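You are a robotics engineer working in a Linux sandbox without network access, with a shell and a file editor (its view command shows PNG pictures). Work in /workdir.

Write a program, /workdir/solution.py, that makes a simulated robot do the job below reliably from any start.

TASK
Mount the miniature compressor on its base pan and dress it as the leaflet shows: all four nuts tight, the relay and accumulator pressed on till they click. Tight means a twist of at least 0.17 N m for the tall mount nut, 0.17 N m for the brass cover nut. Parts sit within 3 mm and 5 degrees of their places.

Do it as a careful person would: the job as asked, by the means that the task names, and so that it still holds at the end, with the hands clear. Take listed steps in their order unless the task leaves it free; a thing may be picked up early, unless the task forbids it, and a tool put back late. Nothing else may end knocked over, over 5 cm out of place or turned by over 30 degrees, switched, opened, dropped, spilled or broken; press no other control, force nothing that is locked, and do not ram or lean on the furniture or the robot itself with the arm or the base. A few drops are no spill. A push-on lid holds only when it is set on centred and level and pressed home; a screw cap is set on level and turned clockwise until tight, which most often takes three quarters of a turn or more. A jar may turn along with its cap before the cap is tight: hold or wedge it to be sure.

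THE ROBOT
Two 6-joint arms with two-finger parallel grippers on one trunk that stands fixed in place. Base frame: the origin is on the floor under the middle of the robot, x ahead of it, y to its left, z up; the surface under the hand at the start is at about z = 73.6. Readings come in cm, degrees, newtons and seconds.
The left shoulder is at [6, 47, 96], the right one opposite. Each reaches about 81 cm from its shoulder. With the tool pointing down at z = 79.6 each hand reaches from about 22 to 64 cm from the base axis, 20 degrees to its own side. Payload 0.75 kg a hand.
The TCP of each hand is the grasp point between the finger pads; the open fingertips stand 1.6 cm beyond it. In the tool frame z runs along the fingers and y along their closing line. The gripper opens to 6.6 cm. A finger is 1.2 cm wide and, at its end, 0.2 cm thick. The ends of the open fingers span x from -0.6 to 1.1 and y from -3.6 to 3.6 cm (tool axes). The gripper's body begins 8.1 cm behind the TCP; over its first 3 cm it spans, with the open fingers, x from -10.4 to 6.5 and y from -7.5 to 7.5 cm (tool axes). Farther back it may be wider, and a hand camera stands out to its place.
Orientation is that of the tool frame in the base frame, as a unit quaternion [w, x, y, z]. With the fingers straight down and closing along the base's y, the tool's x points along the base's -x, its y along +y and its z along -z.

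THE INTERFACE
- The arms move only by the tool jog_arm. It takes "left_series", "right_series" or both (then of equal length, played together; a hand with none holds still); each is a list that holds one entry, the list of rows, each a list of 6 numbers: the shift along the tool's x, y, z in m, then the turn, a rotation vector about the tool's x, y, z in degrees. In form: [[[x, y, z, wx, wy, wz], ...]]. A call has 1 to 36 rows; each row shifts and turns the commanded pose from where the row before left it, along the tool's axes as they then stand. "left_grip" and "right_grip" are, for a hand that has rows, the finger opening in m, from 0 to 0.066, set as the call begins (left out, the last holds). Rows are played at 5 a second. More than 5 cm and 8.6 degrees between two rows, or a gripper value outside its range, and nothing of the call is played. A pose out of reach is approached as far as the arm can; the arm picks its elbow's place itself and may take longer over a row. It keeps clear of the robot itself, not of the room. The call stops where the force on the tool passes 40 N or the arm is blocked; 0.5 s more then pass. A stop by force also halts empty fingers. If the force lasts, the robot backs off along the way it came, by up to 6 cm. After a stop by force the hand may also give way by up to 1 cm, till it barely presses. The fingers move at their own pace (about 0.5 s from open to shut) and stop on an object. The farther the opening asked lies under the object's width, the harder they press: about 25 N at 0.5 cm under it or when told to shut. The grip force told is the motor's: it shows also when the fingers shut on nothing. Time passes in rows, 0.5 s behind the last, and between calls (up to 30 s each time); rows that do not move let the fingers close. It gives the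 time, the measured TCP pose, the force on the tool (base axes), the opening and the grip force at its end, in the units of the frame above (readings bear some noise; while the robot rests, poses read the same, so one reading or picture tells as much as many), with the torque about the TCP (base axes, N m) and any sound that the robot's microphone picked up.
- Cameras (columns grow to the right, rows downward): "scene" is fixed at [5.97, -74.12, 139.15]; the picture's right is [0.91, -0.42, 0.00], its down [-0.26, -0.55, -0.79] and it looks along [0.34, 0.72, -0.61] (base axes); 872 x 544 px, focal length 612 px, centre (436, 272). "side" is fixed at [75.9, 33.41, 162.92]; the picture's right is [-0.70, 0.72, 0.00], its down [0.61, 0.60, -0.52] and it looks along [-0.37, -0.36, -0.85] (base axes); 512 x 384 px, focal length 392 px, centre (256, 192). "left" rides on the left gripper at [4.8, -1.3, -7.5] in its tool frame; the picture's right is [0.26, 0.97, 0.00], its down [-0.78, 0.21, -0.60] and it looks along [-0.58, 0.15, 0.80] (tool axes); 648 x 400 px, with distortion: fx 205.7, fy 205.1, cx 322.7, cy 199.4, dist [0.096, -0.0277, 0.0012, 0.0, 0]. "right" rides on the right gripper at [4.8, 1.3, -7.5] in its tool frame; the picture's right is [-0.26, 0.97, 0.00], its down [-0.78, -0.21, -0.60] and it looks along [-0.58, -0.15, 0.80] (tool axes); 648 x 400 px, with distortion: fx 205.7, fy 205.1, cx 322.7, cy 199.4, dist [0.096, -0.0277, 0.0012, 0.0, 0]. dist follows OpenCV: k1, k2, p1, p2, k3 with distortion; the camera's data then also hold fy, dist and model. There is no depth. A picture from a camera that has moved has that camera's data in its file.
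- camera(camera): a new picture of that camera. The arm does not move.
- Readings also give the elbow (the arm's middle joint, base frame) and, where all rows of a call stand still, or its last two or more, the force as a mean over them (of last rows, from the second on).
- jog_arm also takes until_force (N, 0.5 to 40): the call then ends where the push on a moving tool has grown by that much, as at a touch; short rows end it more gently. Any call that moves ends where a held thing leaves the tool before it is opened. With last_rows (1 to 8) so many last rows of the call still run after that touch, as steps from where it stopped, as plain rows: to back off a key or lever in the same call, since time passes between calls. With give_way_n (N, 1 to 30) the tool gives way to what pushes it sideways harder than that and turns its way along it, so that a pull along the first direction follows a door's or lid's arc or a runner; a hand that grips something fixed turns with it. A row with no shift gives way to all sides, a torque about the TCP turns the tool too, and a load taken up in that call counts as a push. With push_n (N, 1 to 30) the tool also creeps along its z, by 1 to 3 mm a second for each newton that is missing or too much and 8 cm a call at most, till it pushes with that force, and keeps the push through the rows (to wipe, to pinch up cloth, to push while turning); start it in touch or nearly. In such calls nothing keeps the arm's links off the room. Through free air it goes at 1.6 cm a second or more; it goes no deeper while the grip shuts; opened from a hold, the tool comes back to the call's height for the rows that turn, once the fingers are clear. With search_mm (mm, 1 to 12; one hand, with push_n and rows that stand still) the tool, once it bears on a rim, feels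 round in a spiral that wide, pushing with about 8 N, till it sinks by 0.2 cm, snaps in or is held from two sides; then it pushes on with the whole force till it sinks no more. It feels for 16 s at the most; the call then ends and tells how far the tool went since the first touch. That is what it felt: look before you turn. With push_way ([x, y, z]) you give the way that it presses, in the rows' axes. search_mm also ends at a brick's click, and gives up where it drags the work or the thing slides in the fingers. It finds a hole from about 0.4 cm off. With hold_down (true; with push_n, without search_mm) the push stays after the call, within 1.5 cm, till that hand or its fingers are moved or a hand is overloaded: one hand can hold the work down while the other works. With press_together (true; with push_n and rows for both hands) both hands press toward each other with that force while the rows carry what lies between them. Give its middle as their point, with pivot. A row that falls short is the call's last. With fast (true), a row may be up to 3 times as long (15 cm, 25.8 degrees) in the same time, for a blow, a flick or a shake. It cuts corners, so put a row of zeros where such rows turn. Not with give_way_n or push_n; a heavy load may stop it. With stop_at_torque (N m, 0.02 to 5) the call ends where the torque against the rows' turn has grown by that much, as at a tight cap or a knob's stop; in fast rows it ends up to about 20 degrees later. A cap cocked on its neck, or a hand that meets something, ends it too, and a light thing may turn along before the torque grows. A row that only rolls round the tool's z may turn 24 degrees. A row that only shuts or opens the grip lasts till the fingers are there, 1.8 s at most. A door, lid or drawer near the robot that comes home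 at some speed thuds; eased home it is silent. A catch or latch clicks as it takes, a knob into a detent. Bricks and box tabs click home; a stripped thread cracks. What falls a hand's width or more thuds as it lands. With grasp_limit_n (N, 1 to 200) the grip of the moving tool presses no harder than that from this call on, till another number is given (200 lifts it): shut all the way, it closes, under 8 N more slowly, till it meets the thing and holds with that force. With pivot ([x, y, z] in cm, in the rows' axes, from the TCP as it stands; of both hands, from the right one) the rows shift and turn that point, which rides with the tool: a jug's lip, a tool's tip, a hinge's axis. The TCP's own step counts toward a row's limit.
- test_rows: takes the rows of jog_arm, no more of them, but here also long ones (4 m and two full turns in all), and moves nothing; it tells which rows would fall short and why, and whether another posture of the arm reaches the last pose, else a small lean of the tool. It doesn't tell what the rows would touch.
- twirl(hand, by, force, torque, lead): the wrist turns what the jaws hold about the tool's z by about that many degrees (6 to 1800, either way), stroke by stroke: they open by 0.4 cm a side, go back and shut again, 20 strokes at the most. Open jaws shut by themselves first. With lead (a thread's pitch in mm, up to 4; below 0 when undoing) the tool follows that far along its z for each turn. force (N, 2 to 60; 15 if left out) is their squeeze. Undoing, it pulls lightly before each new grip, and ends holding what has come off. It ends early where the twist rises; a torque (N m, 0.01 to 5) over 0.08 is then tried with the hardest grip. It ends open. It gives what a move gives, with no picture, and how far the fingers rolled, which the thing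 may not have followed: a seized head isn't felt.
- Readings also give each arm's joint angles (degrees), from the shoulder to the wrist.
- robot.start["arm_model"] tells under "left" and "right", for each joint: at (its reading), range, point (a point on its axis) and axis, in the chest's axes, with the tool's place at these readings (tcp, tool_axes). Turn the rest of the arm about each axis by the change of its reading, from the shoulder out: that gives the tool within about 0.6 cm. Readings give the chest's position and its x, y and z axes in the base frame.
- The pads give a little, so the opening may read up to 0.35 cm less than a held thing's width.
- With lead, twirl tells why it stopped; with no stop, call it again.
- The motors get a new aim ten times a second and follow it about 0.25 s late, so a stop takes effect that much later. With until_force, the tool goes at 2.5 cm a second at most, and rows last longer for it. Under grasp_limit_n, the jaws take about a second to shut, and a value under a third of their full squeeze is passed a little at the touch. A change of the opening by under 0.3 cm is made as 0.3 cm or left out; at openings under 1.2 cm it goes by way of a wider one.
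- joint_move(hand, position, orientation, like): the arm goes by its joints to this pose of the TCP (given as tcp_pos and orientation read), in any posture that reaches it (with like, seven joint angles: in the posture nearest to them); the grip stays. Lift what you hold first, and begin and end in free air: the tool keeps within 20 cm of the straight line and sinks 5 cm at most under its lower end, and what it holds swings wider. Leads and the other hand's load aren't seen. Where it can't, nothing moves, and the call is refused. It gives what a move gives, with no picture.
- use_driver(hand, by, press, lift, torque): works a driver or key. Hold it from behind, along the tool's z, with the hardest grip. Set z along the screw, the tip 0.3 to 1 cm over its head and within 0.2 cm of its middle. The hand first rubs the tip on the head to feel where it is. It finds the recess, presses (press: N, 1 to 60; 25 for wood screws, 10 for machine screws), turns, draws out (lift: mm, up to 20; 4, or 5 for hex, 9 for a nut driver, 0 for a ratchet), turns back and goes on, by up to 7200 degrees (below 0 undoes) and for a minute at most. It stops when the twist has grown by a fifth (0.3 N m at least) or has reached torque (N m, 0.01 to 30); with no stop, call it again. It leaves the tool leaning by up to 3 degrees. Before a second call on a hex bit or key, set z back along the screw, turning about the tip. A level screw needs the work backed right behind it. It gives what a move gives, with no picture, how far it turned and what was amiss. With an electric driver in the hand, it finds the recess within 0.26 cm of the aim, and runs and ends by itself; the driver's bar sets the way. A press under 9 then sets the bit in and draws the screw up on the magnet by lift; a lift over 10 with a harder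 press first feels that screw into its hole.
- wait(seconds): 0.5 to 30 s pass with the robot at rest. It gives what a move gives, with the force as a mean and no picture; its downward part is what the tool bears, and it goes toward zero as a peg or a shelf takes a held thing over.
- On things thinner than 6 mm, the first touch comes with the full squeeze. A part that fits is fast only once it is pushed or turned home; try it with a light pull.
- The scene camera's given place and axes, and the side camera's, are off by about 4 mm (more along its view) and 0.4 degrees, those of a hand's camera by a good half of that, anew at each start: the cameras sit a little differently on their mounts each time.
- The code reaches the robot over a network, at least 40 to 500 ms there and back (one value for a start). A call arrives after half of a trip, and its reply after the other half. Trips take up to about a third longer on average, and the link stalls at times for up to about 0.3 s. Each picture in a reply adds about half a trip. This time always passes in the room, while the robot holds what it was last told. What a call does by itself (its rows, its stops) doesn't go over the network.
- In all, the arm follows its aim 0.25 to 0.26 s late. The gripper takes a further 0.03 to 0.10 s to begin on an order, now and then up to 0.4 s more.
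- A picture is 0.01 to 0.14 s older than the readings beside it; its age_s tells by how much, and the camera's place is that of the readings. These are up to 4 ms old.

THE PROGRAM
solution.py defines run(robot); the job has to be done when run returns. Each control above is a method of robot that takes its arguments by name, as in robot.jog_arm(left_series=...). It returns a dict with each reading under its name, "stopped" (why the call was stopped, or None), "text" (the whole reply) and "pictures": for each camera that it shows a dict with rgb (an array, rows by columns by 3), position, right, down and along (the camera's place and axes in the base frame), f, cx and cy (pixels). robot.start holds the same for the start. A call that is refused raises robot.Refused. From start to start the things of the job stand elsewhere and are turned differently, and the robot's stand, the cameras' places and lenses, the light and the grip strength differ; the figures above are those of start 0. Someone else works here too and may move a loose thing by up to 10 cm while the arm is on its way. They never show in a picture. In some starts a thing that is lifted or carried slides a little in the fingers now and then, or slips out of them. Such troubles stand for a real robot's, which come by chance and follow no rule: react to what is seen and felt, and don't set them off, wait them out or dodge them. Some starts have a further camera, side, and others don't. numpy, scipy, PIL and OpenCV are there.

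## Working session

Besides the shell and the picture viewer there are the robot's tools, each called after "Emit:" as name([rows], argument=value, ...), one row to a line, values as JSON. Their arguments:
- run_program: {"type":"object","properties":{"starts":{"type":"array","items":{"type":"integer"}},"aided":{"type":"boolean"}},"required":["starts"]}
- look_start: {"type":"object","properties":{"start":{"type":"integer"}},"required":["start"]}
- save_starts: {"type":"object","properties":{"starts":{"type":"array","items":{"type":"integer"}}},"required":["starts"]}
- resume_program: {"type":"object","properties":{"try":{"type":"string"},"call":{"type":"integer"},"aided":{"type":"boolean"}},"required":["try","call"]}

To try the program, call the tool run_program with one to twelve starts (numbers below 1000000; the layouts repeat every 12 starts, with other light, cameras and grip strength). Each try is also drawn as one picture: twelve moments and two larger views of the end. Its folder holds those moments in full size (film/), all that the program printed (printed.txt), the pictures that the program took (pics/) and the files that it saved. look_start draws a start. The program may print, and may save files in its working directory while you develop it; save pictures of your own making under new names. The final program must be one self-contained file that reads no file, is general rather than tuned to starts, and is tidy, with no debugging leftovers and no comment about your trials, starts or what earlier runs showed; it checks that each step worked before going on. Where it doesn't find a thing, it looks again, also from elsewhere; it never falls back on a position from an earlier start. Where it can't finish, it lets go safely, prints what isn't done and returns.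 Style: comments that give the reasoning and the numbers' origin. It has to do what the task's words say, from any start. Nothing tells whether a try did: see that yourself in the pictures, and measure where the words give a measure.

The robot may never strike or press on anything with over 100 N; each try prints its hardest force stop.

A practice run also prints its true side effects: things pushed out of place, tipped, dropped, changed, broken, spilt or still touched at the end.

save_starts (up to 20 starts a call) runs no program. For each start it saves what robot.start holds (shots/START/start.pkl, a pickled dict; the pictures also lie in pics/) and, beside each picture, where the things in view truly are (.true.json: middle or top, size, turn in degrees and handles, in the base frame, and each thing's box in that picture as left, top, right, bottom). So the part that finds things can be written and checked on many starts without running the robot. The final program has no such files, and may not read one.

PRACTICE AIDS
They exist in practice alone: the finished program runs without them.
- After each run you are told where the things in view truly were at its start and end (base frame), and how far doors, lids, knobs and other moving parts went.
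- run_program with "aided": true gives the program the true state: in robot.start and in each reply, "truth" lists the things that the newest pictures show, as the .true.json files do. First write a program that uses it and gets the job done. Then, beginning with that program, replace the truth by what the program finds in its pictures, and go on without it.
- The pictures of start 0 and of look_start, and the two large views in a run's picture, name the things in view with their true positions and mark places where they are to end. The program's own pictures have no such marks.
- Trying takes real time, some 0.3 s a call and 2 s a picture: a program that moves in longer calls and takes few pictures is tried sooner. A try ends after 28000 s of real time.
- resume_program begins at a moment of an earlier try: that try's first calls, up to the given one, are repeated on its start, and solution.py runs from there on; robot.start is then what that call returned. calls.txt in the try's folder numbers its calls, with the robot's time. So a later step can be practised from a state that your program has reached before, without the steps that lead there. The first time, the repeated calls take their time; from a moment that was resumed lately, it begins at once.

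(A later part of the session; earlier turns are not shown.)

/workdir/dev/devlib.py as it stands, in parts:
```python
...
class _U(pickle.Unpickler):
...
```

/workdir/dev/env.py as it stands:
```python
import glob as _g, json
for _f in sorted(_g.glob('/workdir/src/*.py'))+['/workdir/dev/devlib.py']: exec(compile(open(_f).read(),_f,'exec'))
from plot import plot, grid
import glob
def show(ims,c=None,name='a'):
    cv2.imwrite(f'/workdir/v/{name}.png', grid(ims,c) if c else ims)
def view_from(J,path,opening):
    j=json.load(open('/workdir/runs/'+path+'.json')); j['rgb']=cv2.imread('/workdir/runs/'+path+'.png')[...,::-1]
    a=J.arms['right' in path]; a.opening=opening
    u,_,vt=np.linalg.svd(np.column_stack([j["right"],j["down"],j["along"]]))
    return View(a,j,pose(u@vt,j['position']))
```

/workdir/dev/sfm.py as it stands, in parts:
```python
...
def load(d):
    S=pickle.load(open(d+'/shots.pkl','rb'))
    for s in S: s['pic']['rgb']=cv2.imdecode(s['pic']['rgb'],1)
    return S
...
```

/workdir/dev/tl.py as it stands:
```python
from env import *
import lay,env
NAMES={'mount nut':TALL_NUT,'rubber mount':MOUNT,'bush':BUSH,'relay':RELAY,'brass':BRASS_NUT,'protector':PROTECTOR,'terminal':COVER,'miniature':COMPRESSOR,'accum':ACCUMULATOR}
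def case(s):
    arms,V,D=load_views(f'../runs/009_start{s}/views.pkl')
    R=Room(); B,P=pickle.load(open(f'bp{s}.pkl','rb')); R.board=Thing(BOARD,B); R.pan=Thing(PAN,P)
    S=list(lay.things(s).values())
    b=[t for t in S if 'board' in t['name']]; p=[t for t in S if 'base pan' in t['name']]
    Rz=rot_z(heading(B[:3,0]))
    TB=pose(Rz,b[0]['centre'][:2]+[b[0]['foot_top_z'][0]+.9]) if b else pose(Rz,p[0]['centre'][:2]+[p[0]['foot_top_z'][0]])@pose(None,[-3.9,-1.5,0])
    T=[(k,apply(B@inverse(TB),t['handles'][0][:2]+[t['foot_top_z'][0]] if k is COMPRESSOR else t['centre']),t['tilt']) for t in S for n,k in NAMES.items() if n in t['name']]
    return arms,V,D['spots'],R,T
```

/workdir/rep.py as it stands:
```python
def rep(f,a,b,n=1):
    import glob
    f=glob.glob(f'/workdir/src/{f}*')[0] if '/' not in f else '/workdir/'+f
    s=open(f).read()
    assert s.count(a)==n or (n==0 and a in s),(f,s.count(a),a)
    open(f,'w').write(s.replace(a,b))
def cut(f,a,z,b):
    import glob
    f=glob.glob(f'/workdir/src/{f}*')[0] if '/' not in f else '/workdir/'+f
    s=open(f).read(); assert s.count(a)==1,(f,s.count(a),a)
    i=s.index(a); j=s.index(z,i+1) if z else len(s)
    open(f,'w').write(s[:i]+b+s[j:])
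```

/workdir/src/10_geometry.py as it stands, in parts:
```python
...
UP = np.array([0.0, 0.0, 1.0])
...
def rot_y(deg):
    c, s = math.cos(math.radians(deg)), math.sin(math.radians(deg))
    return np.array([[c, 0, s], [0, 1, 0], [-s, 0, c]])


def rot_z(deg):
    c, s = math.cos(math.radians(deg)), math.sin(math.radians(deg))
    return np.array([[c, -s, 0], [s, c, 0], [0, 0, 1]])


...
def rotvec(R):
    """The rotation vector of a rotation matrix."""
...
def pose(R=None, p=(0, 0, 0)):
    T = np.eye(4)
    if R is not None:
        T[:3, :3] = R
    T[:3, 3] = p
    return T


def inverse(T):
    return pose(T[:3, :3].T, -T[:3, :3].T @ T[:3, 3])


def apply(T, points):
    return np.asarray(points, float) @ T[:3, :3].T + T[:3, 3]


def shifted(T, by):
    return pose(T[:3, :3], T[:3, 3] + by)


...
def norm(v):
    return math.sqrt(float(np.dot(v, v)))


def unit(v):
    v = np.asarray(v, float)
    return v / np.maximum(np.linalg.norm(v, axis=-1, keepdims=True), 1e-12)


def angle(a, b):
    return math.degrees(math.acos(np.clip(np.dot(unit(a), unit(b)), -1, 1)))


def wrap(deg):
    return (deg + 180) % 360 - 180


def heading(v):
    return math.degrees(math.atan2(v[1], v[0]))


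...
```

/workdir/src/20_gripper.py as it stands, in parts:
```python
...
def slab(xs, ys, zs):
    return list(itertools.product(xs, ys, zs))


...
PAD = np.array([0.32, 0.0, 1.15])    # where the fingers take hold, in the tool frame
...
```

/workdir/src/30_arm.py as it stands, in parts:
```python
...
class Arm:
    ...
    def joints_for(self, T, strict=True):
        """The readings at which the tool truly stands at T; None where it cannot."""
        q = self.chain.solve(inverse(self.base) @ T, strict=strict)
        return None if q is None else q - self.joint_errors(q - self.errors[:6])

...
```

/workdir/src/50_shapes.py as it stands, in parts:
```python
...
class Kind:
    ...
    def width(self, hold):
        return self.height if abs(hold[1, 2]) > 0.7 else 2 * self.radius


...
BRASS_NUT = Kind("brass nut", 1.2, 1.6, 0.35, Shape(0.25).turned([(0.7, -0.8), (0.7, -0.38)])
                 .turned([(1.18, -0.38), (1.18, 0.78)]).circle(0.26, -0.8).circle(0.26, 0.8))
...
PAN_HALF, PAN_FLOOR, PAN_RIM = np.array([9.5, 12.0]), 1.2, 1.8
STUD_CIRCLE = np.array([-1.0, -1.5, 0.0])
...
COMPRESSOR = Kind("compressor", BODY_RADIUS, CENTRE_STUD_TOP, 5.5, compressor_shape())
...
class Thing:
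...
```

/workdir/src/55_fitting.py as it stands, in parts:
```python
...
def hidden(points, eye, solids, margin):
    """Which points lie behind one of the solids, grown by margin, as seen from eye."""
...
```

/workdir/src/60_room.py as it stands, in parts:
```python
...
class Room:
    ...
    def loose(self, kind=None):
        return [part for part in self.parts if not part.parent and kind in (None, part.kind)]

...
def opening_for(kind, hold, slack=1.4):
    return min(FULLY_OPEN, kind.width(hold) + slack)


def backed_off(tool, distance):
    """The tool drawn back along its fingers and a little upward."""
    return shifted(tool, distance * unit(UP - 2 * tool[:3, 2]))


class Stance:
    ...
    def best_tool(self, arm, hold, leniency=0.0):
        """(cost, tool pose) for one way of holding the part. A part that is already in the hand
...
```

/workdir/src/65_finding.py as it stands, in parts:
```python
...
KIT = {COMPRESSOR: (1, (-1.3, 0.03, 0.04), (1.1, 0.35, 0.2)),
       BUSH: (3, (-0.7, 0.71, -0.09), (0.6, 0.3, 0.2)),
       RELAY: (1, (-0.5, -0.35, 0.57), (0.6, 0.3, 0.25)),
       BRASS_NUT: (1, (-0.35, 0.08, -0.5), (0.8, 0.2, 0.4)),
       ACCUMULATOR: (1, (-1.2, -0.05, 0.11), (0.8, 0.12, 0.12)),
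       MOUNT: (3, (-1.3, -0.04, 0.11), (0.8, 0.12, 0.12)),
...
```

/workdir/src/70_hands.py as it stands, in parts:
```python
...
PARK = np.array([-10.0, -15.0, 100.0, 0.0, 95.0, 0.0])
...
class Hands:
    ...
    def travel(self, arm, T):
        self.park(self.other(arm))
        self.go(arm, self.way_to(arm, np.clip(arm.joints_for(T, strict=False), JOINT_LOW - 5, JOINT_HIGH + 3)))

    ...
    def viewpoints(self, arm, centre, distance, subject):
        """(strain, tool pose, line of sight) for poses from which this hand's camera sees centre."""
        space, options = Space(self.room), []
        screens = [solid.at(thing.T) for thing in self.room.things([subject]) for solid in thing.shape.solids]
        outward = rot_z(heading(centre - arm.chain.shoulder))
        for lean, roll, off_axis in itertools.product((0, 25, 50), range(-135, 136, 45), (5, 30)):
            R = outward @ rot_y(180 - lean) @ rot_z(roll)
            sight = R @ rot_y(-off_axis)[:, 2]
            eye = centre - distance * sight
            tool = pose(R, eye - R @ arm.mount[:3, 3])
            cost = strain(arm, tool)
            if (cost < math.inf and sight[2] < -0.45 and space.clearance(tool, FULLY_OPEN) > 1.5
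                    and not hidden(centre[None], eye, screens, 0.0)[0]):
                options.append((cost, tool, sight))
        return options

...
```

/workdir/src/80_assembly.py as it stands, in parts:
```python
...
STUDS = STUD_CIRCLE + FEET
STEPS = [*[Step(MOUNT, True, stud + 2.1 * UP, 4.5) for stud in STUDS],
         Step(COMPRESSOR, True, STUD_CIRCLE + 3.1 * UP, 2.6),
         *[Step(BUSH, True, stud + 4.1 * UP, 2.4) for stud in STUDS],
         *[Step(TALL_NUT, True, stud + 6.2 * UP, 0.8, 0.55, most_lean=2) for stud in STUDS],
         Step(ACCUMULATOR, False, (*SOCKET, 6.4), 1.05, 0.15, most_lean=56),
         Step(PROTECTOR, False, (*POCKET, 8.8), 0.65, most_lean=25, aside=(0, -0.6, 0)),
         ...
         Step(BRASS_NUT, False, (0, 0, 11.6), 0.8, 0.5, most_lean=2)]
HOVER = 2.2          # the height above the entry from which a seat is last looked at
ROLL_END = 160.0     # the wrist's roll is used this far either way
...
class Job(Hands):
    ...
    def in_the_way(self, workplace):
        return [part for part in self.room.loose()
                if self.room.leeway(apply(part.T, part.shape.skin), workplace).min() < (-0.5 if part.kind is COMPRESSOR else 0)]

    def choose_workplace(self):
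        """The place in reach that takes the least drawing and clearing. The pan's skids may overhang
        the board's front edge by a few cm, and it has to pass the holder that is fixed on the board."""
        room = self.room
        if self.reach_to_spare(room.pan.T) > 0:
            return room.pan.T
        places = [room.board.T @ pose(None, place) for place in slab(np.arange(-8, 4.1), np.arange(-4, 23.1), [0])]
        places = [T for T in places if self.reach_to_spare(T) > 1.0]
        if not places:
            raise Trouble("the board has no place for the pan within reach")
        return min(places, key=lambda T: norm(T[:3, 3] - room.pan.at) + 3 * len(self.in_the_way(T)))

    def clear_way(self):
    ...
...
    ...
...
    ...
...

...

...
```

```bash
            part = self.locate(parts[0].kind, parts[0])
            if part in self.in_the_way(self.room.workplace):
                start, arm, hold, stop = self.next_leg(part)
                self.take(arm, part, start, hold)
                self.set_down(arm, stop)
        raise Trouble("the pan's way could not be cleared")

    def pan_grips(self):
        """(cost, arm, tool pose, way) for the grips by which the pan can be drawn to the workplace."""
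        pan, space = self.room.pan, Space(self.room)
        middle = apply(pan.T, (0, 1.5, 0))    # of its weight, with the coil
        skew = rotvec(inverse(self.room.workplace) @ pan.T)[2]
        rim = [(0.15 - PAN_HALF[0], y, PAN_RIM + 0.25) for y in range(-9, 6, 2)]
        for own in rim + list(STUDS + 3.0 * UP):
            handle = apply(pan.T, own)
            way = apply(self.room.workplace, own) - handle
            # Drawn off its middle, a plate with a friction radius of 8 cm swings by this much.
            swerve = math.degrees(np.cross(handle - middle, way)[2] / (8 ** 2 + norm(handle - middle) ** 2))

            def extra_cost(arm, tool):
                if own[2] < 3.0 and abs(tool[:3, 1] @ pan.T[:3, 0]) < 0.99:
                    return math.inf
                # Across the fingers' closing line only friction holds.
                return 3 * (1 - (tool[:3, 1] @ unit(way)) ** 2) + strain(arm, shifted(tool, way))

            stance = Stance(HANDLE, pose(pan.T[:3, :3], handle), space, self.arms, slack=1.8, extra_cost=extra_cost)
            for arm, costs in zip(self.arms, stance.costs):
                cost, tool = stance.best_tool(arm, HANDLE.holds[costs.argmin()])
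                yield cost + abs(skew + swerve) / 4, arm, tool, way

    def draw_pan(self):
        cost, arm, tool, way = min(self.pan_grips(), key=lambda grip: grip[0])
        if cost == math.inf:
            raise Trouble("the pan is out of reach")
        pan = self.room.pan
        grip = inverse(pan.T) @ tool
        log("DRAW", cost, arm.hand, apply(grip, PAD), tool[:3, 2], way)
        self.sight(arm, pan)
        tool = shifted(pan.T @ grip, -0.25 * UP)
        arm.set_opening(2.4)
        self.travel(arm, backed_off(tool, 5))
        self.close_in(arm, tool, 5)
        arm.set_opening(0.0, grasp_limit_n=200)
        # It slides at about 17 N, for which the soft joints need some 4 cm of lead. The lead is
        # kept in the joints' own terms, from how far they still trail.
        lead, count = np.zeros(6), math.ceil(norm(way) / 1.5)
        for number in range(1, count + 5):
            goal = arm.joints_for(shifted(tool, min(1, number / count) * way), strict=False)
            start, end = arm.command, goal + GRAVITY_LEAD * gravity_loads(goal) + arm.trim + lead
            if arm.opening < 0.1 or arm.play([start + share * (end - start) for share in np.linspace(0.2, 1, 5)])["stopped"]:
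                break
            lead += 0.6 * (goal - arm.q)
            log("   drawn", arm.miss(tool), arm.force, arm.opening)
            if arm.miss(tool) @ unit(way) > norm(way) - 0.3:
                break
        self.room.move(pan, shifted(pan.T, arm.miss(tool) * [1, 1, 0]))
        arm.rest()
        arm.set_opening(2.4)
        arm.glide(backed_off(arm.tool, 6), 0.6)
        self.sighted = None

    def bring_pan_near(self):
        self.room.workplace = self.choose_workplace()
        log("WORKPLACE", apply(inverse(self.room.board.T), self.room.workplace[:3, 3]), [part.kind.name for part in self.in_the_way(self.room.workplace)])
        for _ in range(4):
            if self.reach_to_spare(self.room.pan.T) > 0:
                self.room.workplace = self.room.pan.T
                return
            self.clear_way()
            self.draw_pan()
            self.take_stock()
            log("PAN", apply(inverse(self.room.board.T), self.room.pan.at), rotvec(inverse(self.room.board.T) @ self.room.pan.T), self.reach_to_spare(self.room.pan.T))
        raise Trouble("the pan could not be drawn into reach")

    # Seating a part

    def sight(self, arm, parent):
        """Look at the pan or the compressor with the arm that is to work on it: what is left of that
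        arm's errors is then the same in the looking and in the doing."""
        if self.sighted != (arm, parent):
            on_pan = parent is self.room.pan
            views = self.look_round(apply(parent.T, STUD_CIRCLE + 5 * UP if on_pan else 7 * UP), None, 4, 18, arm)
            fit = self.refit(parent, views, [0.4, 0.4, 0.2, 0.3, 0.3, 2])
            if fit.support < BELIEVED:
                self.take_stock()
                raise Trouble("the pan is not where it was")
            self.room.move(parent, fit.T)
            self.sighted = arm, parent

    def goal(self, step, part, parent):
        def roll_used(arm, tool):
            return abs(MIRROR[arm.hand] * arm.joints_for(tool)[5] + ROLL_END) / 20 if step.most_lean < 5 else 0

        return Stance(part.kind, parent.T @ step.seat, Space(self.room, [part]), self.arms, step.entry + HOVER,
                      step.most_lean, 0.9, roll_used)

    def fetch(self, step, parent):
        """Get a part for this step into a hand that can seat it, by way of the board if it has to
        change hands or be turned over. Returns that arm."""
        part = None
        for _ in range(6):
            part = self.locate(step.kind, part)
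            goal = self.goal(step, part, parent)
            start, arm, hold, end = self.next_leg(part, [goal])
            if end is goal:
                self.sight(arm, parent)
            self.take(arm, part, start, hold)
            if end is goal:
                return arm
            self.set_down(arm, end)
        raise Trouble("the %s does not get nearer to its place" % step.kind.name)

    def insert(self, arm, step, parent):
        """Lower the held part as far as it goes without force. Returns the tool's pose with the part
        right home, and the part's foot in the tool frame."""
        part = arm.held
        tool = self.goal(step, part, parent).best_tool(arm, arm.hold, 4 if step.most_lean < 5 else 12)[1]
        if tool is None:
            raise Trouble("the %s has turned in the fingers" % part.kind.name)
        above = parent.T[:3, :3] @ step.aside + (step.entry + HOVER) * UP
        self.travel(arm, shifted(tool, above))
        for _ in range(3):
            fit = self.refit(parent, [self.check_hold(arm)], [0.04, 0.04, 0.02, 0.05, 0.05, 0.2])
            if fit.count > 60 and fit.support < BELIEVED:
                raise Trouble("the seat of the %s is not where it was" % part.kind.name)
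            seat = (fit if fit.count > 60 else parent).T @ step.seat
            if part.kind is not COMPRESSOR:
                seat[:3, :3] = swing(part.axis, seat[:3, 2] * np.sign(part.axis[2])) @ part.T[:3, :3]
            tool = seat @ inverse(arm.hold)
            foot = apply(inverse(tool), seat[:3, 3] + part.kind.foot)
            arm.glide(shifted(tool, (step.entry + 0.45) * UP), 0.5)
            arm.settle(shifted(tool, (step.entry + 0.35) * UP), foot)
            log("  above", arm.miss(tool, foot), truth(self, part.kind, part.at))
            height = arm.lower(tool, foot)
            log("  lowered", arm.miss(tool, foot), arm.force, truth(self, part.kind, part.at))
            if height > min(step.catch + 0.3, step.entry - 0.35):
                arm.roll(0, 1, push_n=9, search_mm=2.5, push_way=(-arm.tool[2, :3]).tolist())
                height = arm.miss(tool, foot)[2]
                log("  searched", arm.miss(tool, foot), arm.force, truth(self, part.kind, part.at))
            self.check_grip(arm)
            if height < step.catch + 0.3 and norm(arm.miss(tool, foot)[:2]) < 0.45:
                return shifted(tool, arm.miss(tool, foot) * [0.5, 0.5, 0]), foot
            arm.rest()
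            arm.glide(shifted(arm.tool, (step.entry + 1.0 - height) * UP), 0.5)
        raise Trouble("the %s does not go into its seat" % part.kind.name)

    def confirm(self, arm, part, step, parent):
        """See that the part sits where it should, and note it as mounted."""
        seat = parent.T @ step.seat
        part.T = seat
        fit = self.refit(part, [arm.look()], [0.2, 0.2, 0.1, 4, 4, 1])
        if fit.support < BELIEVED or norm(fit.T[:3, 3] - part.at) > 0.25 or angle(fit.T[:3, 2], part.axis) > 5:
            views = self.look_round(apply(seat, part.kind.middle), part, 4, 14, arm)
            self.room.move(parent, self.refit(parent, views, [0.2, 0.2, 0.1, 0.2, 0.2, 1]).T)
            part.T = parent.T @ step.seat
            fit = self.refit(part, views, LOOSE)
            if fit.support < BELIEVED or norm(fit.T[:3, 3] - part.at) > 0.3 or angle(fit.T[:3, 2], part.axis) > 8:
                part.T = fit.T
                raise Trouble("the %s does not sit in its place" % part.kind.name)
        part.parent = parent

    # Pressing home

    def press_till_click(self, arm, tool, point, pushes, clicks):
        for push in pushes:
            stopped = arm.press(tool, point, push)["stopped"]
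            log("   press", push, arm.miss(tool, point), arm.force, arm.clicks)
            if stopped or arm.clicks > clicks:
                break

    def press_from_above(self, part, seat, clicks):
        """Press on the part's top with the fingertips. They can push harder than a grip, which
        slips at 25 N, and leave the part free to stand straight. Returns the arm that did it."""
        height, opening = PRESS_POINTS[part.kind]
        tip = np.array([PAD[0], 0, FINGERTIP])
        stance = Stance(part.kind, seat, Space(self.room, [part]), self.arms, slack=opening - 2 * part.kind.radius)
        arm = self.sighted[0]
        cost, tool = min((stance.best_tool(arm, pose(rot_y(180 + lean), tip) @ pose(None, -height * UP))
                          for lean in (0, -8, 8)), key=lambda option: option[0])
        if tool is None:
            raise Trouble("the %s cannot be pressed from above" % part.kind.name)
        self.travel(arm, shifted(tool, 3 * UP))
        arm.set_opening(opening)
        arm.glide(shifted(tool, (part.kind.height / 2 - height + 0.5) * UP), 0.5)
        arm.settle(shifted(tool, (part.kind.height / 2 - height + 0.4) * UP), tip)
        arm.lower(tool, tip)
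        self.press_till_click(arm, tool, tip, (15, 20, 24, 28, 31, 34), clicks)
        arm.rest()
        arm.glide(shifted(tool, 3.5 * UP), 0.5)
        arm.set_opening(3.5)

    # Screwing on

    def roll_to(self, arm, roll, wait=0, **options):
        return arm.roll(roll - MIRROR[arm.hand] * arm.command[5], wait, **options)

    def start_thread(self, arm, tool, foot):
        """Turn the nut under a light push, then try whether it holds against a light pull."""
        arm.press(tool, foot, 4)
        self.roll_to(arm, ROLL_END, pace=12)
        start = arm.tool
        log("  turned", arm.miss(tool, foot), arm.force, arm.moment, truth(self, arm.held.kind, arm.held.at))
        for rise in (0.5, 0.9, 1.3):
            arm.glide(shifted(start, rise * UP), 0.3, free=False)
            log("  pulled", arm.miss(start), arm.force, truth(self, arm.held.kind, arm.held.at))
            if arm.force[2] < -6:
                return True
        return False

    def tighten(self, arm, kind, seat):
        """Run the nut down with a light grip, which slips at 0.1 N m, then pull it tight with the
        full grip, a degree at a time: the wrist winds up by 0.15 N m for each."""
        wide, origin = 2 * kind.radius + 0.7, np.zeros(3)
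        tool = pose(swing(arm.tool[:3, 2], -seat[:3, 2]) @ arm.tool[:3, :3], seat[:3, 3] + (kind.height / 2 + 0.7) * UP)
        snug = False
        for stroke in range(14):
            self.roll_to(arm, -ROLL_END, 3, opening=wide)
            # The thread's pitch is 1 mm, and 5 turns are left after the first.
            aim = pose(swing(arm.tool[:3, 2], tool[:3, 2]) @ arm.tool[:3, :3], tool[:3, 3] + max(0.0, 0.4 - 0.09 * stroke) * UP)
            arm.settle(aim, origin, 0.12, 0.2)
            arm.rest(aim)
            log("  stroke", stroke, arm.miss(aim, origin), arm.force, truth(self, kind, seat[:3, 3]))
            arm.roll(0, 5, opening=0.0, grasp_limit_n=200 if snug else 7)
            if abs(arm.opening + 0.1 - 2 * kind.radius) > 0.4:
                break
            for _ in range(25 if snug else 0):
                arm.roll(0.7 if arm.moment[2] > 0.1 else 1.5)
                log("   twist", arm.q[5], arm.moment)
                if arm.moment[2] > TIGHT:
                    return True
            stopped = self.roll_to(arm, ROLL_END, 2 if snug else 0, grasp_limit_n=7, stop_at_torque=0.08)["stopped"]
            snug = bool(stopped) or arm.moment[2] > 0.07 or stroke > 6
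            log("   ran", arm.q[5], arm.moment, arm.opening, stopped)
        return False

    # The steps

    def mount(self, step):
        room = self.room
        parent = room.pan if step.on_pan else next(part for part in room.parts if part.kind is COMPRESSOR)
        arm = self.fetch(step, parent)
        part, clicks = arm.held, arm.clicks
        tool, foot = self.insert(arm, step, parent)
        if part.kind in (TALL_NUT, BRASS_NUT):
            if not self.start_thread(arm, tool, foot):
                raise Trouble("the %s does not take the thread" % part.kind.name)
            arm.rest()
            arm.held, part.T = None, parent.T @ step.seat
            tight = self.tighten(arm, part.kind, part.T)
            arm.rest()
            arm.set_opening(2 * part.kind.radius + 0.7)
            arm.glide(backed_off(arm.tool, 3.5), 0.6)
            if not tight:
                raise Trouble("the %s does not get tight" % part.kind.name)
        elif part.kind in PRESS_POINTS:
            self.press_till_click(arm, tool, foot, (10, 14, 18), clicks)
            self.let_go(arm, 0.9)
            self.press_from_above(part, parent.T @ step.seat, clicks)
            if arm.clicks == clicks:
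                raise Trouble("the %s did not click" % part.kind.name)
        else:
            self.let_go(arm, 0.9)
        self.confirm(arm, part, step, parent)
        log("MOUNTED", part.kind.name, part.at, truth(self, part.kind, part.at))

    def attempt(self, action, *arguments):
        """Do something; after trouble, empty the hands and begin it again from a fresh look."""
        for tries_left in range(5, -1, -1):
            try:
                for arm in self.arms:
                    self.empty_hand(arm)
                return action(*arguments)
            except (Trouble, self.robot.Refused) as trouble:
                log("TROUBLE", trouble)
                self.sighted = None
                if not tries_left:
                    raise Trouble(trouble) from trouble

    def withdraw(self):
        for arm in self.arms:
            if self.room.pan:
                self.park(arm)


def run(robot):
    job, done = Job(robot), 0
    try:
        job.attempt(job.explore)
        job.attempt(job.bring_pan_near)
        for step in STEPS:
            job.attempt(job.mount, step)
            done += 1
        print("The compressor is mounted and dressed.")
    except Trouble as trouble:
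        print("Stopped, as %s. Not mounted: %s." % (trouble, ", ".join(step.kind.name for step in STEPS[done:])))
    try:
        job.attempt(job.withdraw)
    except Trouble as trouble:
        print("The hands could not be parked, as %s." % trouble)
EOF
cat >> dev/devlib.py <<'EOF'
TNAMES={'tall nut':'mount nut','rubber mount':'rubber mount','red bush':'bush','relay':'relay','brass nut':'brass','protector':'protector','cover':'terminal','compressor':'miniature','accumulator':'accum','base pan':'base pan'}
def truth(J,kind,p):
    t=[t for t in getattr(J.robot,'last',{}).get('truth',[]) if TNAMES[kind.name] in t['name']]
    if not t: return ''
    t=min(t,key=lambda t:norm(np.array(t['centre'])-p)); return f"TRUE {t['handles'][0] if 'handles' in t else t['centre']} y{t['yaw']:.0f} t{t['tilt']}"
KEEP=True
def keep(J,part,views):
    if KEEP:
        import io
        b=io.BytesIO(); _P(b).dump((J.room,part)); os.makedirs('close',exist_ok=True); dump_views(views,f'close/{SNAPS[0]:03d}.pkl',room=b.getvalue(),truth=J.robot.last.get('truth'))
    return ''
EOF
cat > dev/main.py <<'EOF'
def run(robot):
    global LOG; LOG=open('log.txt','w')
    import traceback
    if RESUME: job=restore('/workdir/runs/'+RESUME,robot)
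    else: job=Job(Logged(robot)); job.next=0
    todo=[('explore',),('bring_pan_near',)]+[('mount',s) for s in STEPS]
    try:
        while job.next<min(UPTO,len(todo)):
            t=todo[job.next]
            if job.next not in SKIP: job.attempt(getattr(job,t[0]),*t[1:])
            job.next+=1
            checkpoint(job,str(job.next))
        print('DONE',job.robot.n,job.robot.last['clock'],time.process_time())
    except Trouble as t: print('GAVE UP',job.next,t); log('GAVE UP',t)
    except Exception: print(traceback.format_exc()[-600:]); log(traceback.format_exc()); return
    job.attempt(job.withdraw)
EOF
cat > mk <<'EOF'
#!/bin/bash
# mk [UPTO] [RESUME] [SKIP]
cd /workdir; cat src/*.py dev/devlib.py > solution.py; echo "UPTO=${1:-99}; RESUME='${2:-}'; SKIP=[${3:-}]" >> solution.py; cat dev/main.py >> solution.py; python3 -c "import solution"
EOF
chmod +x mk; ./mk; df -h /workdir | tail -1; du -sh runs
```

```text
/dev/vda        252G  2.3G   79G   3% /
729M	runs
```

```bash
cd /workdir/dev && cat > dry.py <<'EOF'
from tl import *
import sys,traceback
class Dry(Job):
    def __init__(self,arms,R):
        self.arms,self.room,self.sighted=arms,R,None; self.legs=[]; self.looks=0
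        for a in arms: a.q=PARK.copy(); a.held=None; a.opening=6.6
    def go(self,arm,way,**o): arm.q=way[-1]
    def look_round(self,centre,subject=None,count=3,distance=15.,arm=None):
        for a in self.arms: a.look=lambda:None; a.set_opening=lambda o,a=a:setattr(a,'opening',o)
        v=super().look_round(centre,subject,count,distance,arm); self.looks+=len(v)
        if len(v)<count: self.legs.append(f'FEW{len(v)}')
    def inspect(self,p): self.look_round(apply(p.T,p.kind.middle),p,4,11.5+1.5*p.kind.span); return True
    def sight(self,arm,parent):
        if self.sighted!=(arm,parent): self.look_round(apply(parent.T, STUD_CIRCLE + 5 * UP if parent is self.room.pan else 7 * UP), None, 4, 18, arm); self.sighted=arm,parent
    def take_stock(self,r=()): pass
    def take(self,arm,part,st,hold):
        c,tool=st.best_tool(arm,hold); arm.opening=opening_for(part.kind,hold); self.travel(arm,backed_off(tool,part.kind.standoff))
        arm.held,arm.hold=part,inverse(tool)@part.T; arm.q=arm.joints_for(shifted(tool,2*UP),False); arm.opening=part.kind.width(hold)
        self.legs.append(f'{part.kind.name.split()[-1][:3] if part.kind is not BRASS_NUT else "bra"}:{arm.hand[0]}{angle(tool[:3,2],-UP):.0f}'+(f'({c:.0f})' if c>2.5 else ''))
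    def set_down(self,arm,st):
        c,tool=st.best_tool(arm,arm.hold,10); self.travel(arm,shifted(tool,st.rise*UP)); p=arm.held; p.T=tool@arm.hold; arm.held=None
        arm.q=arm.joints_for(backed_off(tool,p.kind.standoff),False); self.legs[-1]+=f'>{angle(tool[:3,2],-UP):.0f}'+('L' if abs(p.T[2,2])<.5 else '')+(f'({c:.0f})' if c>2.5 else '')
    def draw_pan(self):
        cost,arm,tool,way=min(self.pan_grips(),key=lambda g:g[0]); self.legs.append(f'[DRAW {cost:.1f} {arm.hand[0]} {apply(inverse(self.room.pan.T)@tool,PAD).round()} {angle(tool[:3,2],-UP):.0f} {abs(tool[:3,1]@unit(way)):.1f} -> {apply(inverse(self.room.board.T),self.room.workplace[:3,3])[:2]}]'); self.room.pan.T=self.room.workplace
    def mount(self,step):
        room=self.room; parent = room.pan if step.on_pan else next(part for part in room.parts if part.kind is COMPRESSOR)
        arm=self.fetch(step,parent); p=arm.held; self.set_down(arm,self.goal(step,p,parent)); p.parent=parent; self.legs[-1]+='!'
env.LOG=open('/tmp/dry.txt','w')
for s in map(int,sys.argv[1:]):
    arms,V,sp,R,T=case(s); R0=env._U(open(f'room{s}.pkl','rb')).load(); R.clutter=R0.clutter; t=time.process_time()
    for k,p,tilt in T:
        m=min((m for m in R0.parts if m.kind is k),key=lambda m:norm(m.at-p))
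        if norm(m.at-p)>0.8 or abs(angle(m.axis,UP)-tilt)>8 or tilt==0 and k is not COMPRESSOR: m=Thing(k.shape,pose(R.board.T[:3,:3]@rot_z(77*s)@rot_y(tilt),p),k)
        m.parent=None; R.parts.append(m)
    for k,(n,*_) in KIT.items():
        for m in R0.parts:
            if m.kind is k and len(R.loose(k))<n and all(norm(m.at-o.at)>2 for o in R.parts): m.parent=None; R.parts.append(m)
    J=Dry(arms,R)
    try:
        J.bring_pan_near()
        for st in STEPS: J.mount(st)
    except Trouble as e: J.legs.append('TROUBLE '+str(e)+' '+'/'.join(f.name for f in traceback.extract_tb(e.__traceback__)))
    print(f'L{s} cpu {time.process_time()-t:.0f} legs {len(J.legs)} looks {J.looks}',' '.join(J.legs),flush=True)
EOF
(python3 dry.py 0 2 4 6 8 10 & python3 dry.py 1 3 5 7 9 11; wait)
```

```text
L0 cpu 18 legs 10 looks 44 bus:l0>0 cov:r0>0 [DRAW 1.0 r [-9. -3.  2.] 0 0.9 -> [-3. -1.]] mou:l30>30! mou:l10>10! mou:l30>30! com:r0>0! bus:l0>0 bus:r20>20! TROUBLE no place from which to look <module>/mount/fetch/sight/look_round/look_round
L2 cpu 10 legs 11 looks 44 bra:r0>0 [DRAW 1.3 r [-9. -3.  2.] 0 0.9 -> [-8. -4.]] mou:r32>10! mou:l10>10 mou:r20>20! mou:l10>10 mou:r20>20! com:r10>10! bus:r30>30 bus:r0>0! TROUBLE no place from which to look <module>/mount/fetch/sight/look_round/look_round
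L1 cpu 29 legs 22 looks 88 mou:l9>9 bus:l1>1 mou:l9>9 mou:l19>19 nut:l1>1 acc:r9>10L rel:l2>1L [DRAW 6.2 r [-5.  5.  3.] 40 1.0 -> [-8. 16.]] mou:l9>9! mou:l1>1! mou:l9>10! com:r19>20 com:l49>50 com:l1>1! bus:l1>1! bus:l9>9! bus:l19>20! nut:l1>1! nut:l1>1! nut:l9>9 nut:l1>1! TROUBLE no place from which to look <module>/mount/fetch/sight/look_round/look_round
L4 cpu 16 legs 18 looks 72 [DRAW 1.1 r [-5. -8.  3.] 0 1.0 -> [ 4. -1.]] mou:l30>30 mou:r20>20! mou:r16>10! mou:l10>10 mou:r10>10! com:r0>0! bus:l30>30 bus:r10>10! bus:r30>30! bus:l10>10 bus:r10>10! nut:r0>0! nut:l10>10 nut:r0>0! nut:l20>20 nut:r0>0! TROUBLE no place from which to look <module>/mount/fetch/sight/look_round/look_round
L3 cpu 16 legs 12 looks 56 cov:r6>10 [DRAW 1.2 r [-9. -1.  2.] 1 0.9 -> [-7. -2.]] mou:r20>20! mou:l20>20! mou:l17>40 mou:r20>19! com:r20>20! bus:l9>9 bus:r20>19 bus:r1>1! bus:l18>50 TROUBLE no place from which to look <module>/mount/fetch/sight/look_round/look_round
L5 cpu 10 legs 11 looks 44 mou:l10>11 bus:l1>1 bus:l1>1 nut:l1>1 nut:l1>1 rel:l1>1 [DRAW 8.6 l [-5.  5.  3.] 30 0.9 -> [-4. 18.]] mou:l10>20! mou:l11>9! mou:l1>1! TROUBLE no way to bring the compressor to its place <module>/mount/fetch/next_leg
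L6 cpu 15 legs 10 looks 48 rel:r0>0 [DRAW 0.3 r [-9.  3.  2.] 0 1.0 -> [-4.  3.]] mou:l20>20 mou:r20>20! mou:l1>20! mou:l8>30! com:r0>0! bus:l0>0 bus:r20>20! TROUBLE no place from which to look <module>/mount/fetch/sight/look_round/look_round
L7 cpu 20 legs 18 looks 76 mou:r20>20! mou:r13>20! mou:l3>20 mou:r0>0! com:r0>0! bus:l30>30 bus:r0>0! bus:l10>10 bus:r10>10! bus:l10>10 bus:r10>10! nut:l10>10 nut:r0>0! nut:l20>20 nut:r0>0! nut:l40>40 nut:r0>0! TROUBLE no place from which to look <module>/mount/fetch/sight/look_round/look_round
L8 cpu 21 legs 11 looks 52 com:r1>0 acc:l10>10L [DRAW 1.7 r [-9. -9.  2.] 0 0.7 -> [-1. -4.]] mou:l0>0 mou:r30>30! mou:l10>10! mou:l16>40 mou:r30>30! com:r0>0! bus:r20>20! TROUBLE no place from which to look <module>/mount/fetch/sight/look_round/look_round
L9 cpu 11 legs 9 looks 40 bus:l0>0 rel:l0>0 bra:r0>0 [DRAW 0.4 l [-9.  5.  2.] 0 0.9 -> [-3.  4.]] mou:l10>10! mou:l10>10! mou:l7>30! com:r10>10! TROUBLE no place from which to look <module>/mount/fetch/sight/look_round/look_round
L11 cpu 7 legs 11 looks 44 mou:l0>0 bus:l0>0 bus:l0>0 nut:l48>40 nut:l20>20 rel:l0>0 [DRAW 8.2 l [-5.  5.  3.] 40 0.8 -> [-8. 18.]] mou:l9>20! mou:l0>0! mou:l13>10! TROUBLE no way to bring the compressor to its place <module>/mount/fetch/next_leg
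L10 cpu 25 legs 12 looks 56 com:r0>0 pro:r0>0 acc:r1>1L [DRAW 1.4 r [-9. -7.  2.] 0 0.7 -> [-0. -2.]] mou:r10>10! mou:l4>20! mou:l14>10 mou:r20>20! com:r0>0! bus:l10>10 bus:r20>20! TROUBLE no place from which to look <module>/mount/fetch/sight/look_round/look_round
```

```bash
cd /workdir && cat > /tmp/p.py <<'EOF'
from rep import *
rep('70','and not hidden(centre[None], eye, screens, 0.0)[0]):','and not (subject and hidden(centre[None], eye, screens, 0.0)[0])):')
rep('80','STUD_CIRCLE + 3.1 * UP, 2.6)','STUD_CIRCLE + 3.1 * UP, 2.6, most_lean=56)')
rep('80','''        return min(places, key=lambda T: norm(T[:3, 3] - room.pan.at) + 3 * len(self.in_the_way(T)))
''','''        return min(places, key=lambda T: 0.6 * norm(T[:3, 3] - room.pan.at) + 2 * sum(part.kind.span for part in self.in_the_way(T))
                   + 0.3 * min(self.skew(handle, T) for handle in PAN_HANDLES))
''')
rep('80','''    def choose_workplace(self):''','''    def skew(self, handle, workplace):
        """How far askew the pan would arrive if drawn by this handle. Its middle swings in behind
        the handle like a trailer; 8 cm is the radius at which a plate of its size rubs."""
        T = self.room.pan.T
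        lever, way = T[:3, :3] @ ((handle - PAN_MIDDLE) * [1, 1, 0]), apply(workplace, handle) - apply(T, handle)
        before = math.radians(wrap(heading(way) - heading(lever)))
        after = 2 * math.atan(math.tan(before / 2) * math.exp(-norm(way) * norm(lever) / (8 ** 2 + norm(lever) ** 2)))
        return abs(rotvec(inverse(workplace) @ T)[2] + math.degrees(before - after))

    def choose_workplace(self):''')
cut('80','''        middle = apply(pan.T, (0, 1.5, 0))''','''            def extra_cost''','''        for own in PAN_HANDLES:
            handle = apply(pan.T, own)
            way = apply(self.room.workplace, own) - handle

''')
rep('80','abs(skew + swerve) / 4','self.skew(own, self.room.workplace) / 4')
rep('80','''HOVER = 2.2 ''','''# Where the pan can be gripped (along its front rim and by its studs), and the middle of its weight.
PAN_HANDLES = np.vstack([slab([0.15 - PAN_HALF[0]], range(-9, 6, 2), [PAN_RIM + 0.25]), STUDS + 3.0 * UP])
PAN_MIDDLE = np.array([0, 1.5, 0])
HOVER = 2.2 ''')
EOF
python3 - < /tmp/p.py; cd dev; (python3 dry.py 0 2 4 6 8 10 & python3 dry.py 1 3 5 7 9 11; wait)
```

```text
L1 cpu 20 legs 30 looks 136 mou:l9>9 bus:l1>1 mou:l9>9 mou:l19>19 nut:l1>1 acc:r9>10L rel:l2>1L [DRAW 4.9 r [-5.  5.  3.] 40 1.0 -> [-8. 16.]] mou:l9>9! mou:l1>1! mou:l9>10! com:r40>40! bus:l1>1! bus:l9>9! bus:l19>20! nut:l1>1! nut:l1>1! nut:l9>9 nut:l1>1! acc:r42(3)>50! pro:r9>10 pro:l30>30 pro:l1>1! rel:l50(4)>40 rel:l1>1! cov:r9>10 cov:l30>29! bra:r10>10 bra:l30>30 bra:l1>1!
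L0 cpu 29 legs 29 looks 148 bus:l0>0 cov:r0>0 [DRAW 0.8 r [-9. -3.  2.] 0 0.9 -> [-3. -2.]] mou:l30>30! mou:l10>10! mou:l30>30! com:r0>0! bus:l0>0 bus:r20>20! bus:l10>10! bus:l0>0 bus:r20>20! nut:l0>0 nut:r20>20 nut:r0>0! nut:l12>10L nut:l50>40 nut:l0>0! nut:l0>0 nut:r20>20 nut:r0>0! acc:r41>50! pro:r0>0L pro:r40(3)>50 pro:r0>0! rel:l20>20! cov:r0>0! bra:r40>50 bra:r0>0!
L3 cpu 24 legs 28 looks 132 cov:r6>10 [DRAW 1.0 r [-9. -1.  2.] 1 0.9 -> [-7. -2.]] mou:r20>20! mou:l20>20! mou:l17>40 mou:r20>19! com:r20>20! bus:l9>9 bus:r20>19 bus:r1>1! bus:l18>50 bus:l20>20! bus:l50>40 bus:r20>20! nut:r30>29 nut:r1>1! nut:l1>1 nut:r20>19 nut:r1>1! nut:l1>1 nut:r20>19 nut:r1>1! acc:r39>49! pro:r1>1! rel:l1>1 rel:r20>20! cov:r1>1! bra:r1>1!
L2 cpu 17 legs 23 looks 100 bra:r0>0 [DRAW 1.3 r [-9. -3.  2.] 0 0.9 -> [-8. -4.]] mou:r32>10! mou:l10>10 mou:r20>20! mou:l10>10 mou:r20>20! com:r10>10! bus:r30>30 bus:r0>0! bus:l30>30! bus:l0>0 bus:r20>20! nut:l10>10 nut:r20>20 nut:r0>0! nut:l20>20 nut:r20>20 nut:r0>0! nut:l20>20 nut:r20>20 nut:r0>0! TROUBLE no way to bring the accumulator to its place <module>/mount/fetch/next_leg
L5 cpu 19 legs 26 looks 120 mou:l10>11 bus:l1>1 bus:l1>1 nut:l1>1 nut:l1>1 rel:l1>1 [DRAW 6.5 l [-5.  5.  3.] 30 0.9 -> [-4. 18.]] mou:l10>20! mou:l11>9! mou:l1>1! com:r50>50! bus:l24>10! bus:l11>10! bus:l1>1! nut:l1>1! nut:l1>1! nut:l1>1! acc:r42>50! pro:r10>10 pro:l20>20! rel:l1>1! cov:r10>10 cov:l30>31! bra:l15>0L bra:l40>50 bra:l1>1!
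L4 cpu 19 legs 23 looks 96 [DRAW 1.1 r [-5. -8.  3.] 0 1.0 -> [ 4. -1.]] mou:l30>30 mou:r20>20! mou:r16>10! mou:l10>10 mou:r10>10! com:r0>0! bus:l30>30 bus:r10>10! bus:r30>30! bus:l10>10 bus:r10>10! nut:r0>0! nut:l10>10 nut:r0>0! nut:l20>20 nut:r0>0! acc:r34>40! pro:r0>0! rel:l10>10 rel:r10>10! cov:r9>20! bra:r0>0!
L6 cpu 20 legs 15 looks 76 rel:r0>0 [DRAW 0.2 r [-9.  3.  2.] 0 1.0 -> [-4.  3.]] mou:l20>20 mou:r20>20! mou:l1>20! mou:l8>30! com:r0>0! bus:l0>0 bus:r20>20! bus:l10>10! bus:l39>50 bus:r20>20! nut:r30>30 nut:r0>0! TROUBLE no way to bring the tall nut to its place <module>/mount/fetch/next_leg
L7 cpu 24 legs 23 looks 100 mou:r20>20! mou:r13>20! mou:l3>20 mou:r0>0! com:r0>0! bus:l30>30 bus:r0>0! bus:l10>10 bus:r10>10! bus:l10>10 bus:r10>10! nut:l10>10 nut:r0>0! nut:l20>20 nut:r0>0! nut:l40>40 nut:r0>0! acc:r40>50! pro:r10>10! rel:l10>10 rel:r10>10! cov:r9>20! bra:r0>0!
L9 cpu 18 legs 21 looks 108 bus:l0>0 rel:l0>0 bra:r0>0 [DRAW 0.4 l [-9.  5.  2.] 0 0.9 -> [-3.  4.]] mou:l10>10! mou:l10>10! mou:l7>30! com:r10>10! bus:l0>0! bus:l10>10! bus:l0>0! nut:l0>0! nut:l0>0! nut:l0>0! acc:r43>50! pro:r10>10! rel:l0>0! cov:r20>20! bra:r0>0 bra:l20>20 bra:l0>0!
L8 cpu 25 legs 31 looks 164 bus:l0>0 acc:l10>10L bra:r0>0L [DRAW 0.8 r [-9. -3.  2.] 0 0.9 -> [-3. -2.]] mou:l0>0 mou:r40(3)>40 mou:r10>10! mou:l10>10! mou:l16>40 mou:l30>30! com:r1>0! bus:l10>10 bus:r30>30! bus:l20>20! bus:l0>0 bus:r30>30! nut:l0>0 nut:r30>30 nut:r0>0! nut:l20>20 nut:l0>0! nut:l0>0 nut:r30>30 nut:r0>0! acc:l42(4)>50! pro:r0>0! rel:l51(3)>40 rel:l20>20! cov:r3>20! bra:r50>40 bra:r0>0!
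L11 cpu 17 legs 28 looks 128 mou:l0>0 bus:l0>0 bus:l0>0 nut:l48>40 nut:l20>20 rel:l0>0 [DRAW 6.4 l [-5.  5.  3.] 40 0.8 -> [-8. 18.]] mou:l9>20! mou:l0>0! mou:l13>10! com:r30>30 com:r50>50! bus:l10>10! bus:l10>10! bus:l0>0! nut:l0>0! nut:l0>0! nut:l50(4)>40 nut:l0>0! acc:r42>50! pro:l30>30 pro:l0>0! rel:l0>0! cov:r8>20 cov:l30>30! bra:r20>20 bra:l30>30 bra:l0>0!
L10 cpu 21 legs 26 looks 136 mou:l0>0 pro:r0>0 acc:r1>1L bra:r0>0 [DRAW 0.2 r [-9.  1.  2.] 0 1.0 -> [-7.  1.]] mou:l6>30! mou:l0>0! mou:l4>20! com:r0>0! bus:l10>10 bus:r30>30! bus:l0>0! bus:l30>30! nut:l0>0 nut:r30>30 nut:r0>0! nut:l20>20 nut:l0>0! nut:l10>10 nut:r30>30 nut:r0>0! acc:r42(4)>50! pro:r0>0! rel:l10>10! cov:r10>10! bra:r0>0!
```

```bash
cd /workdir && ./mk
```

```text
(no output)
```

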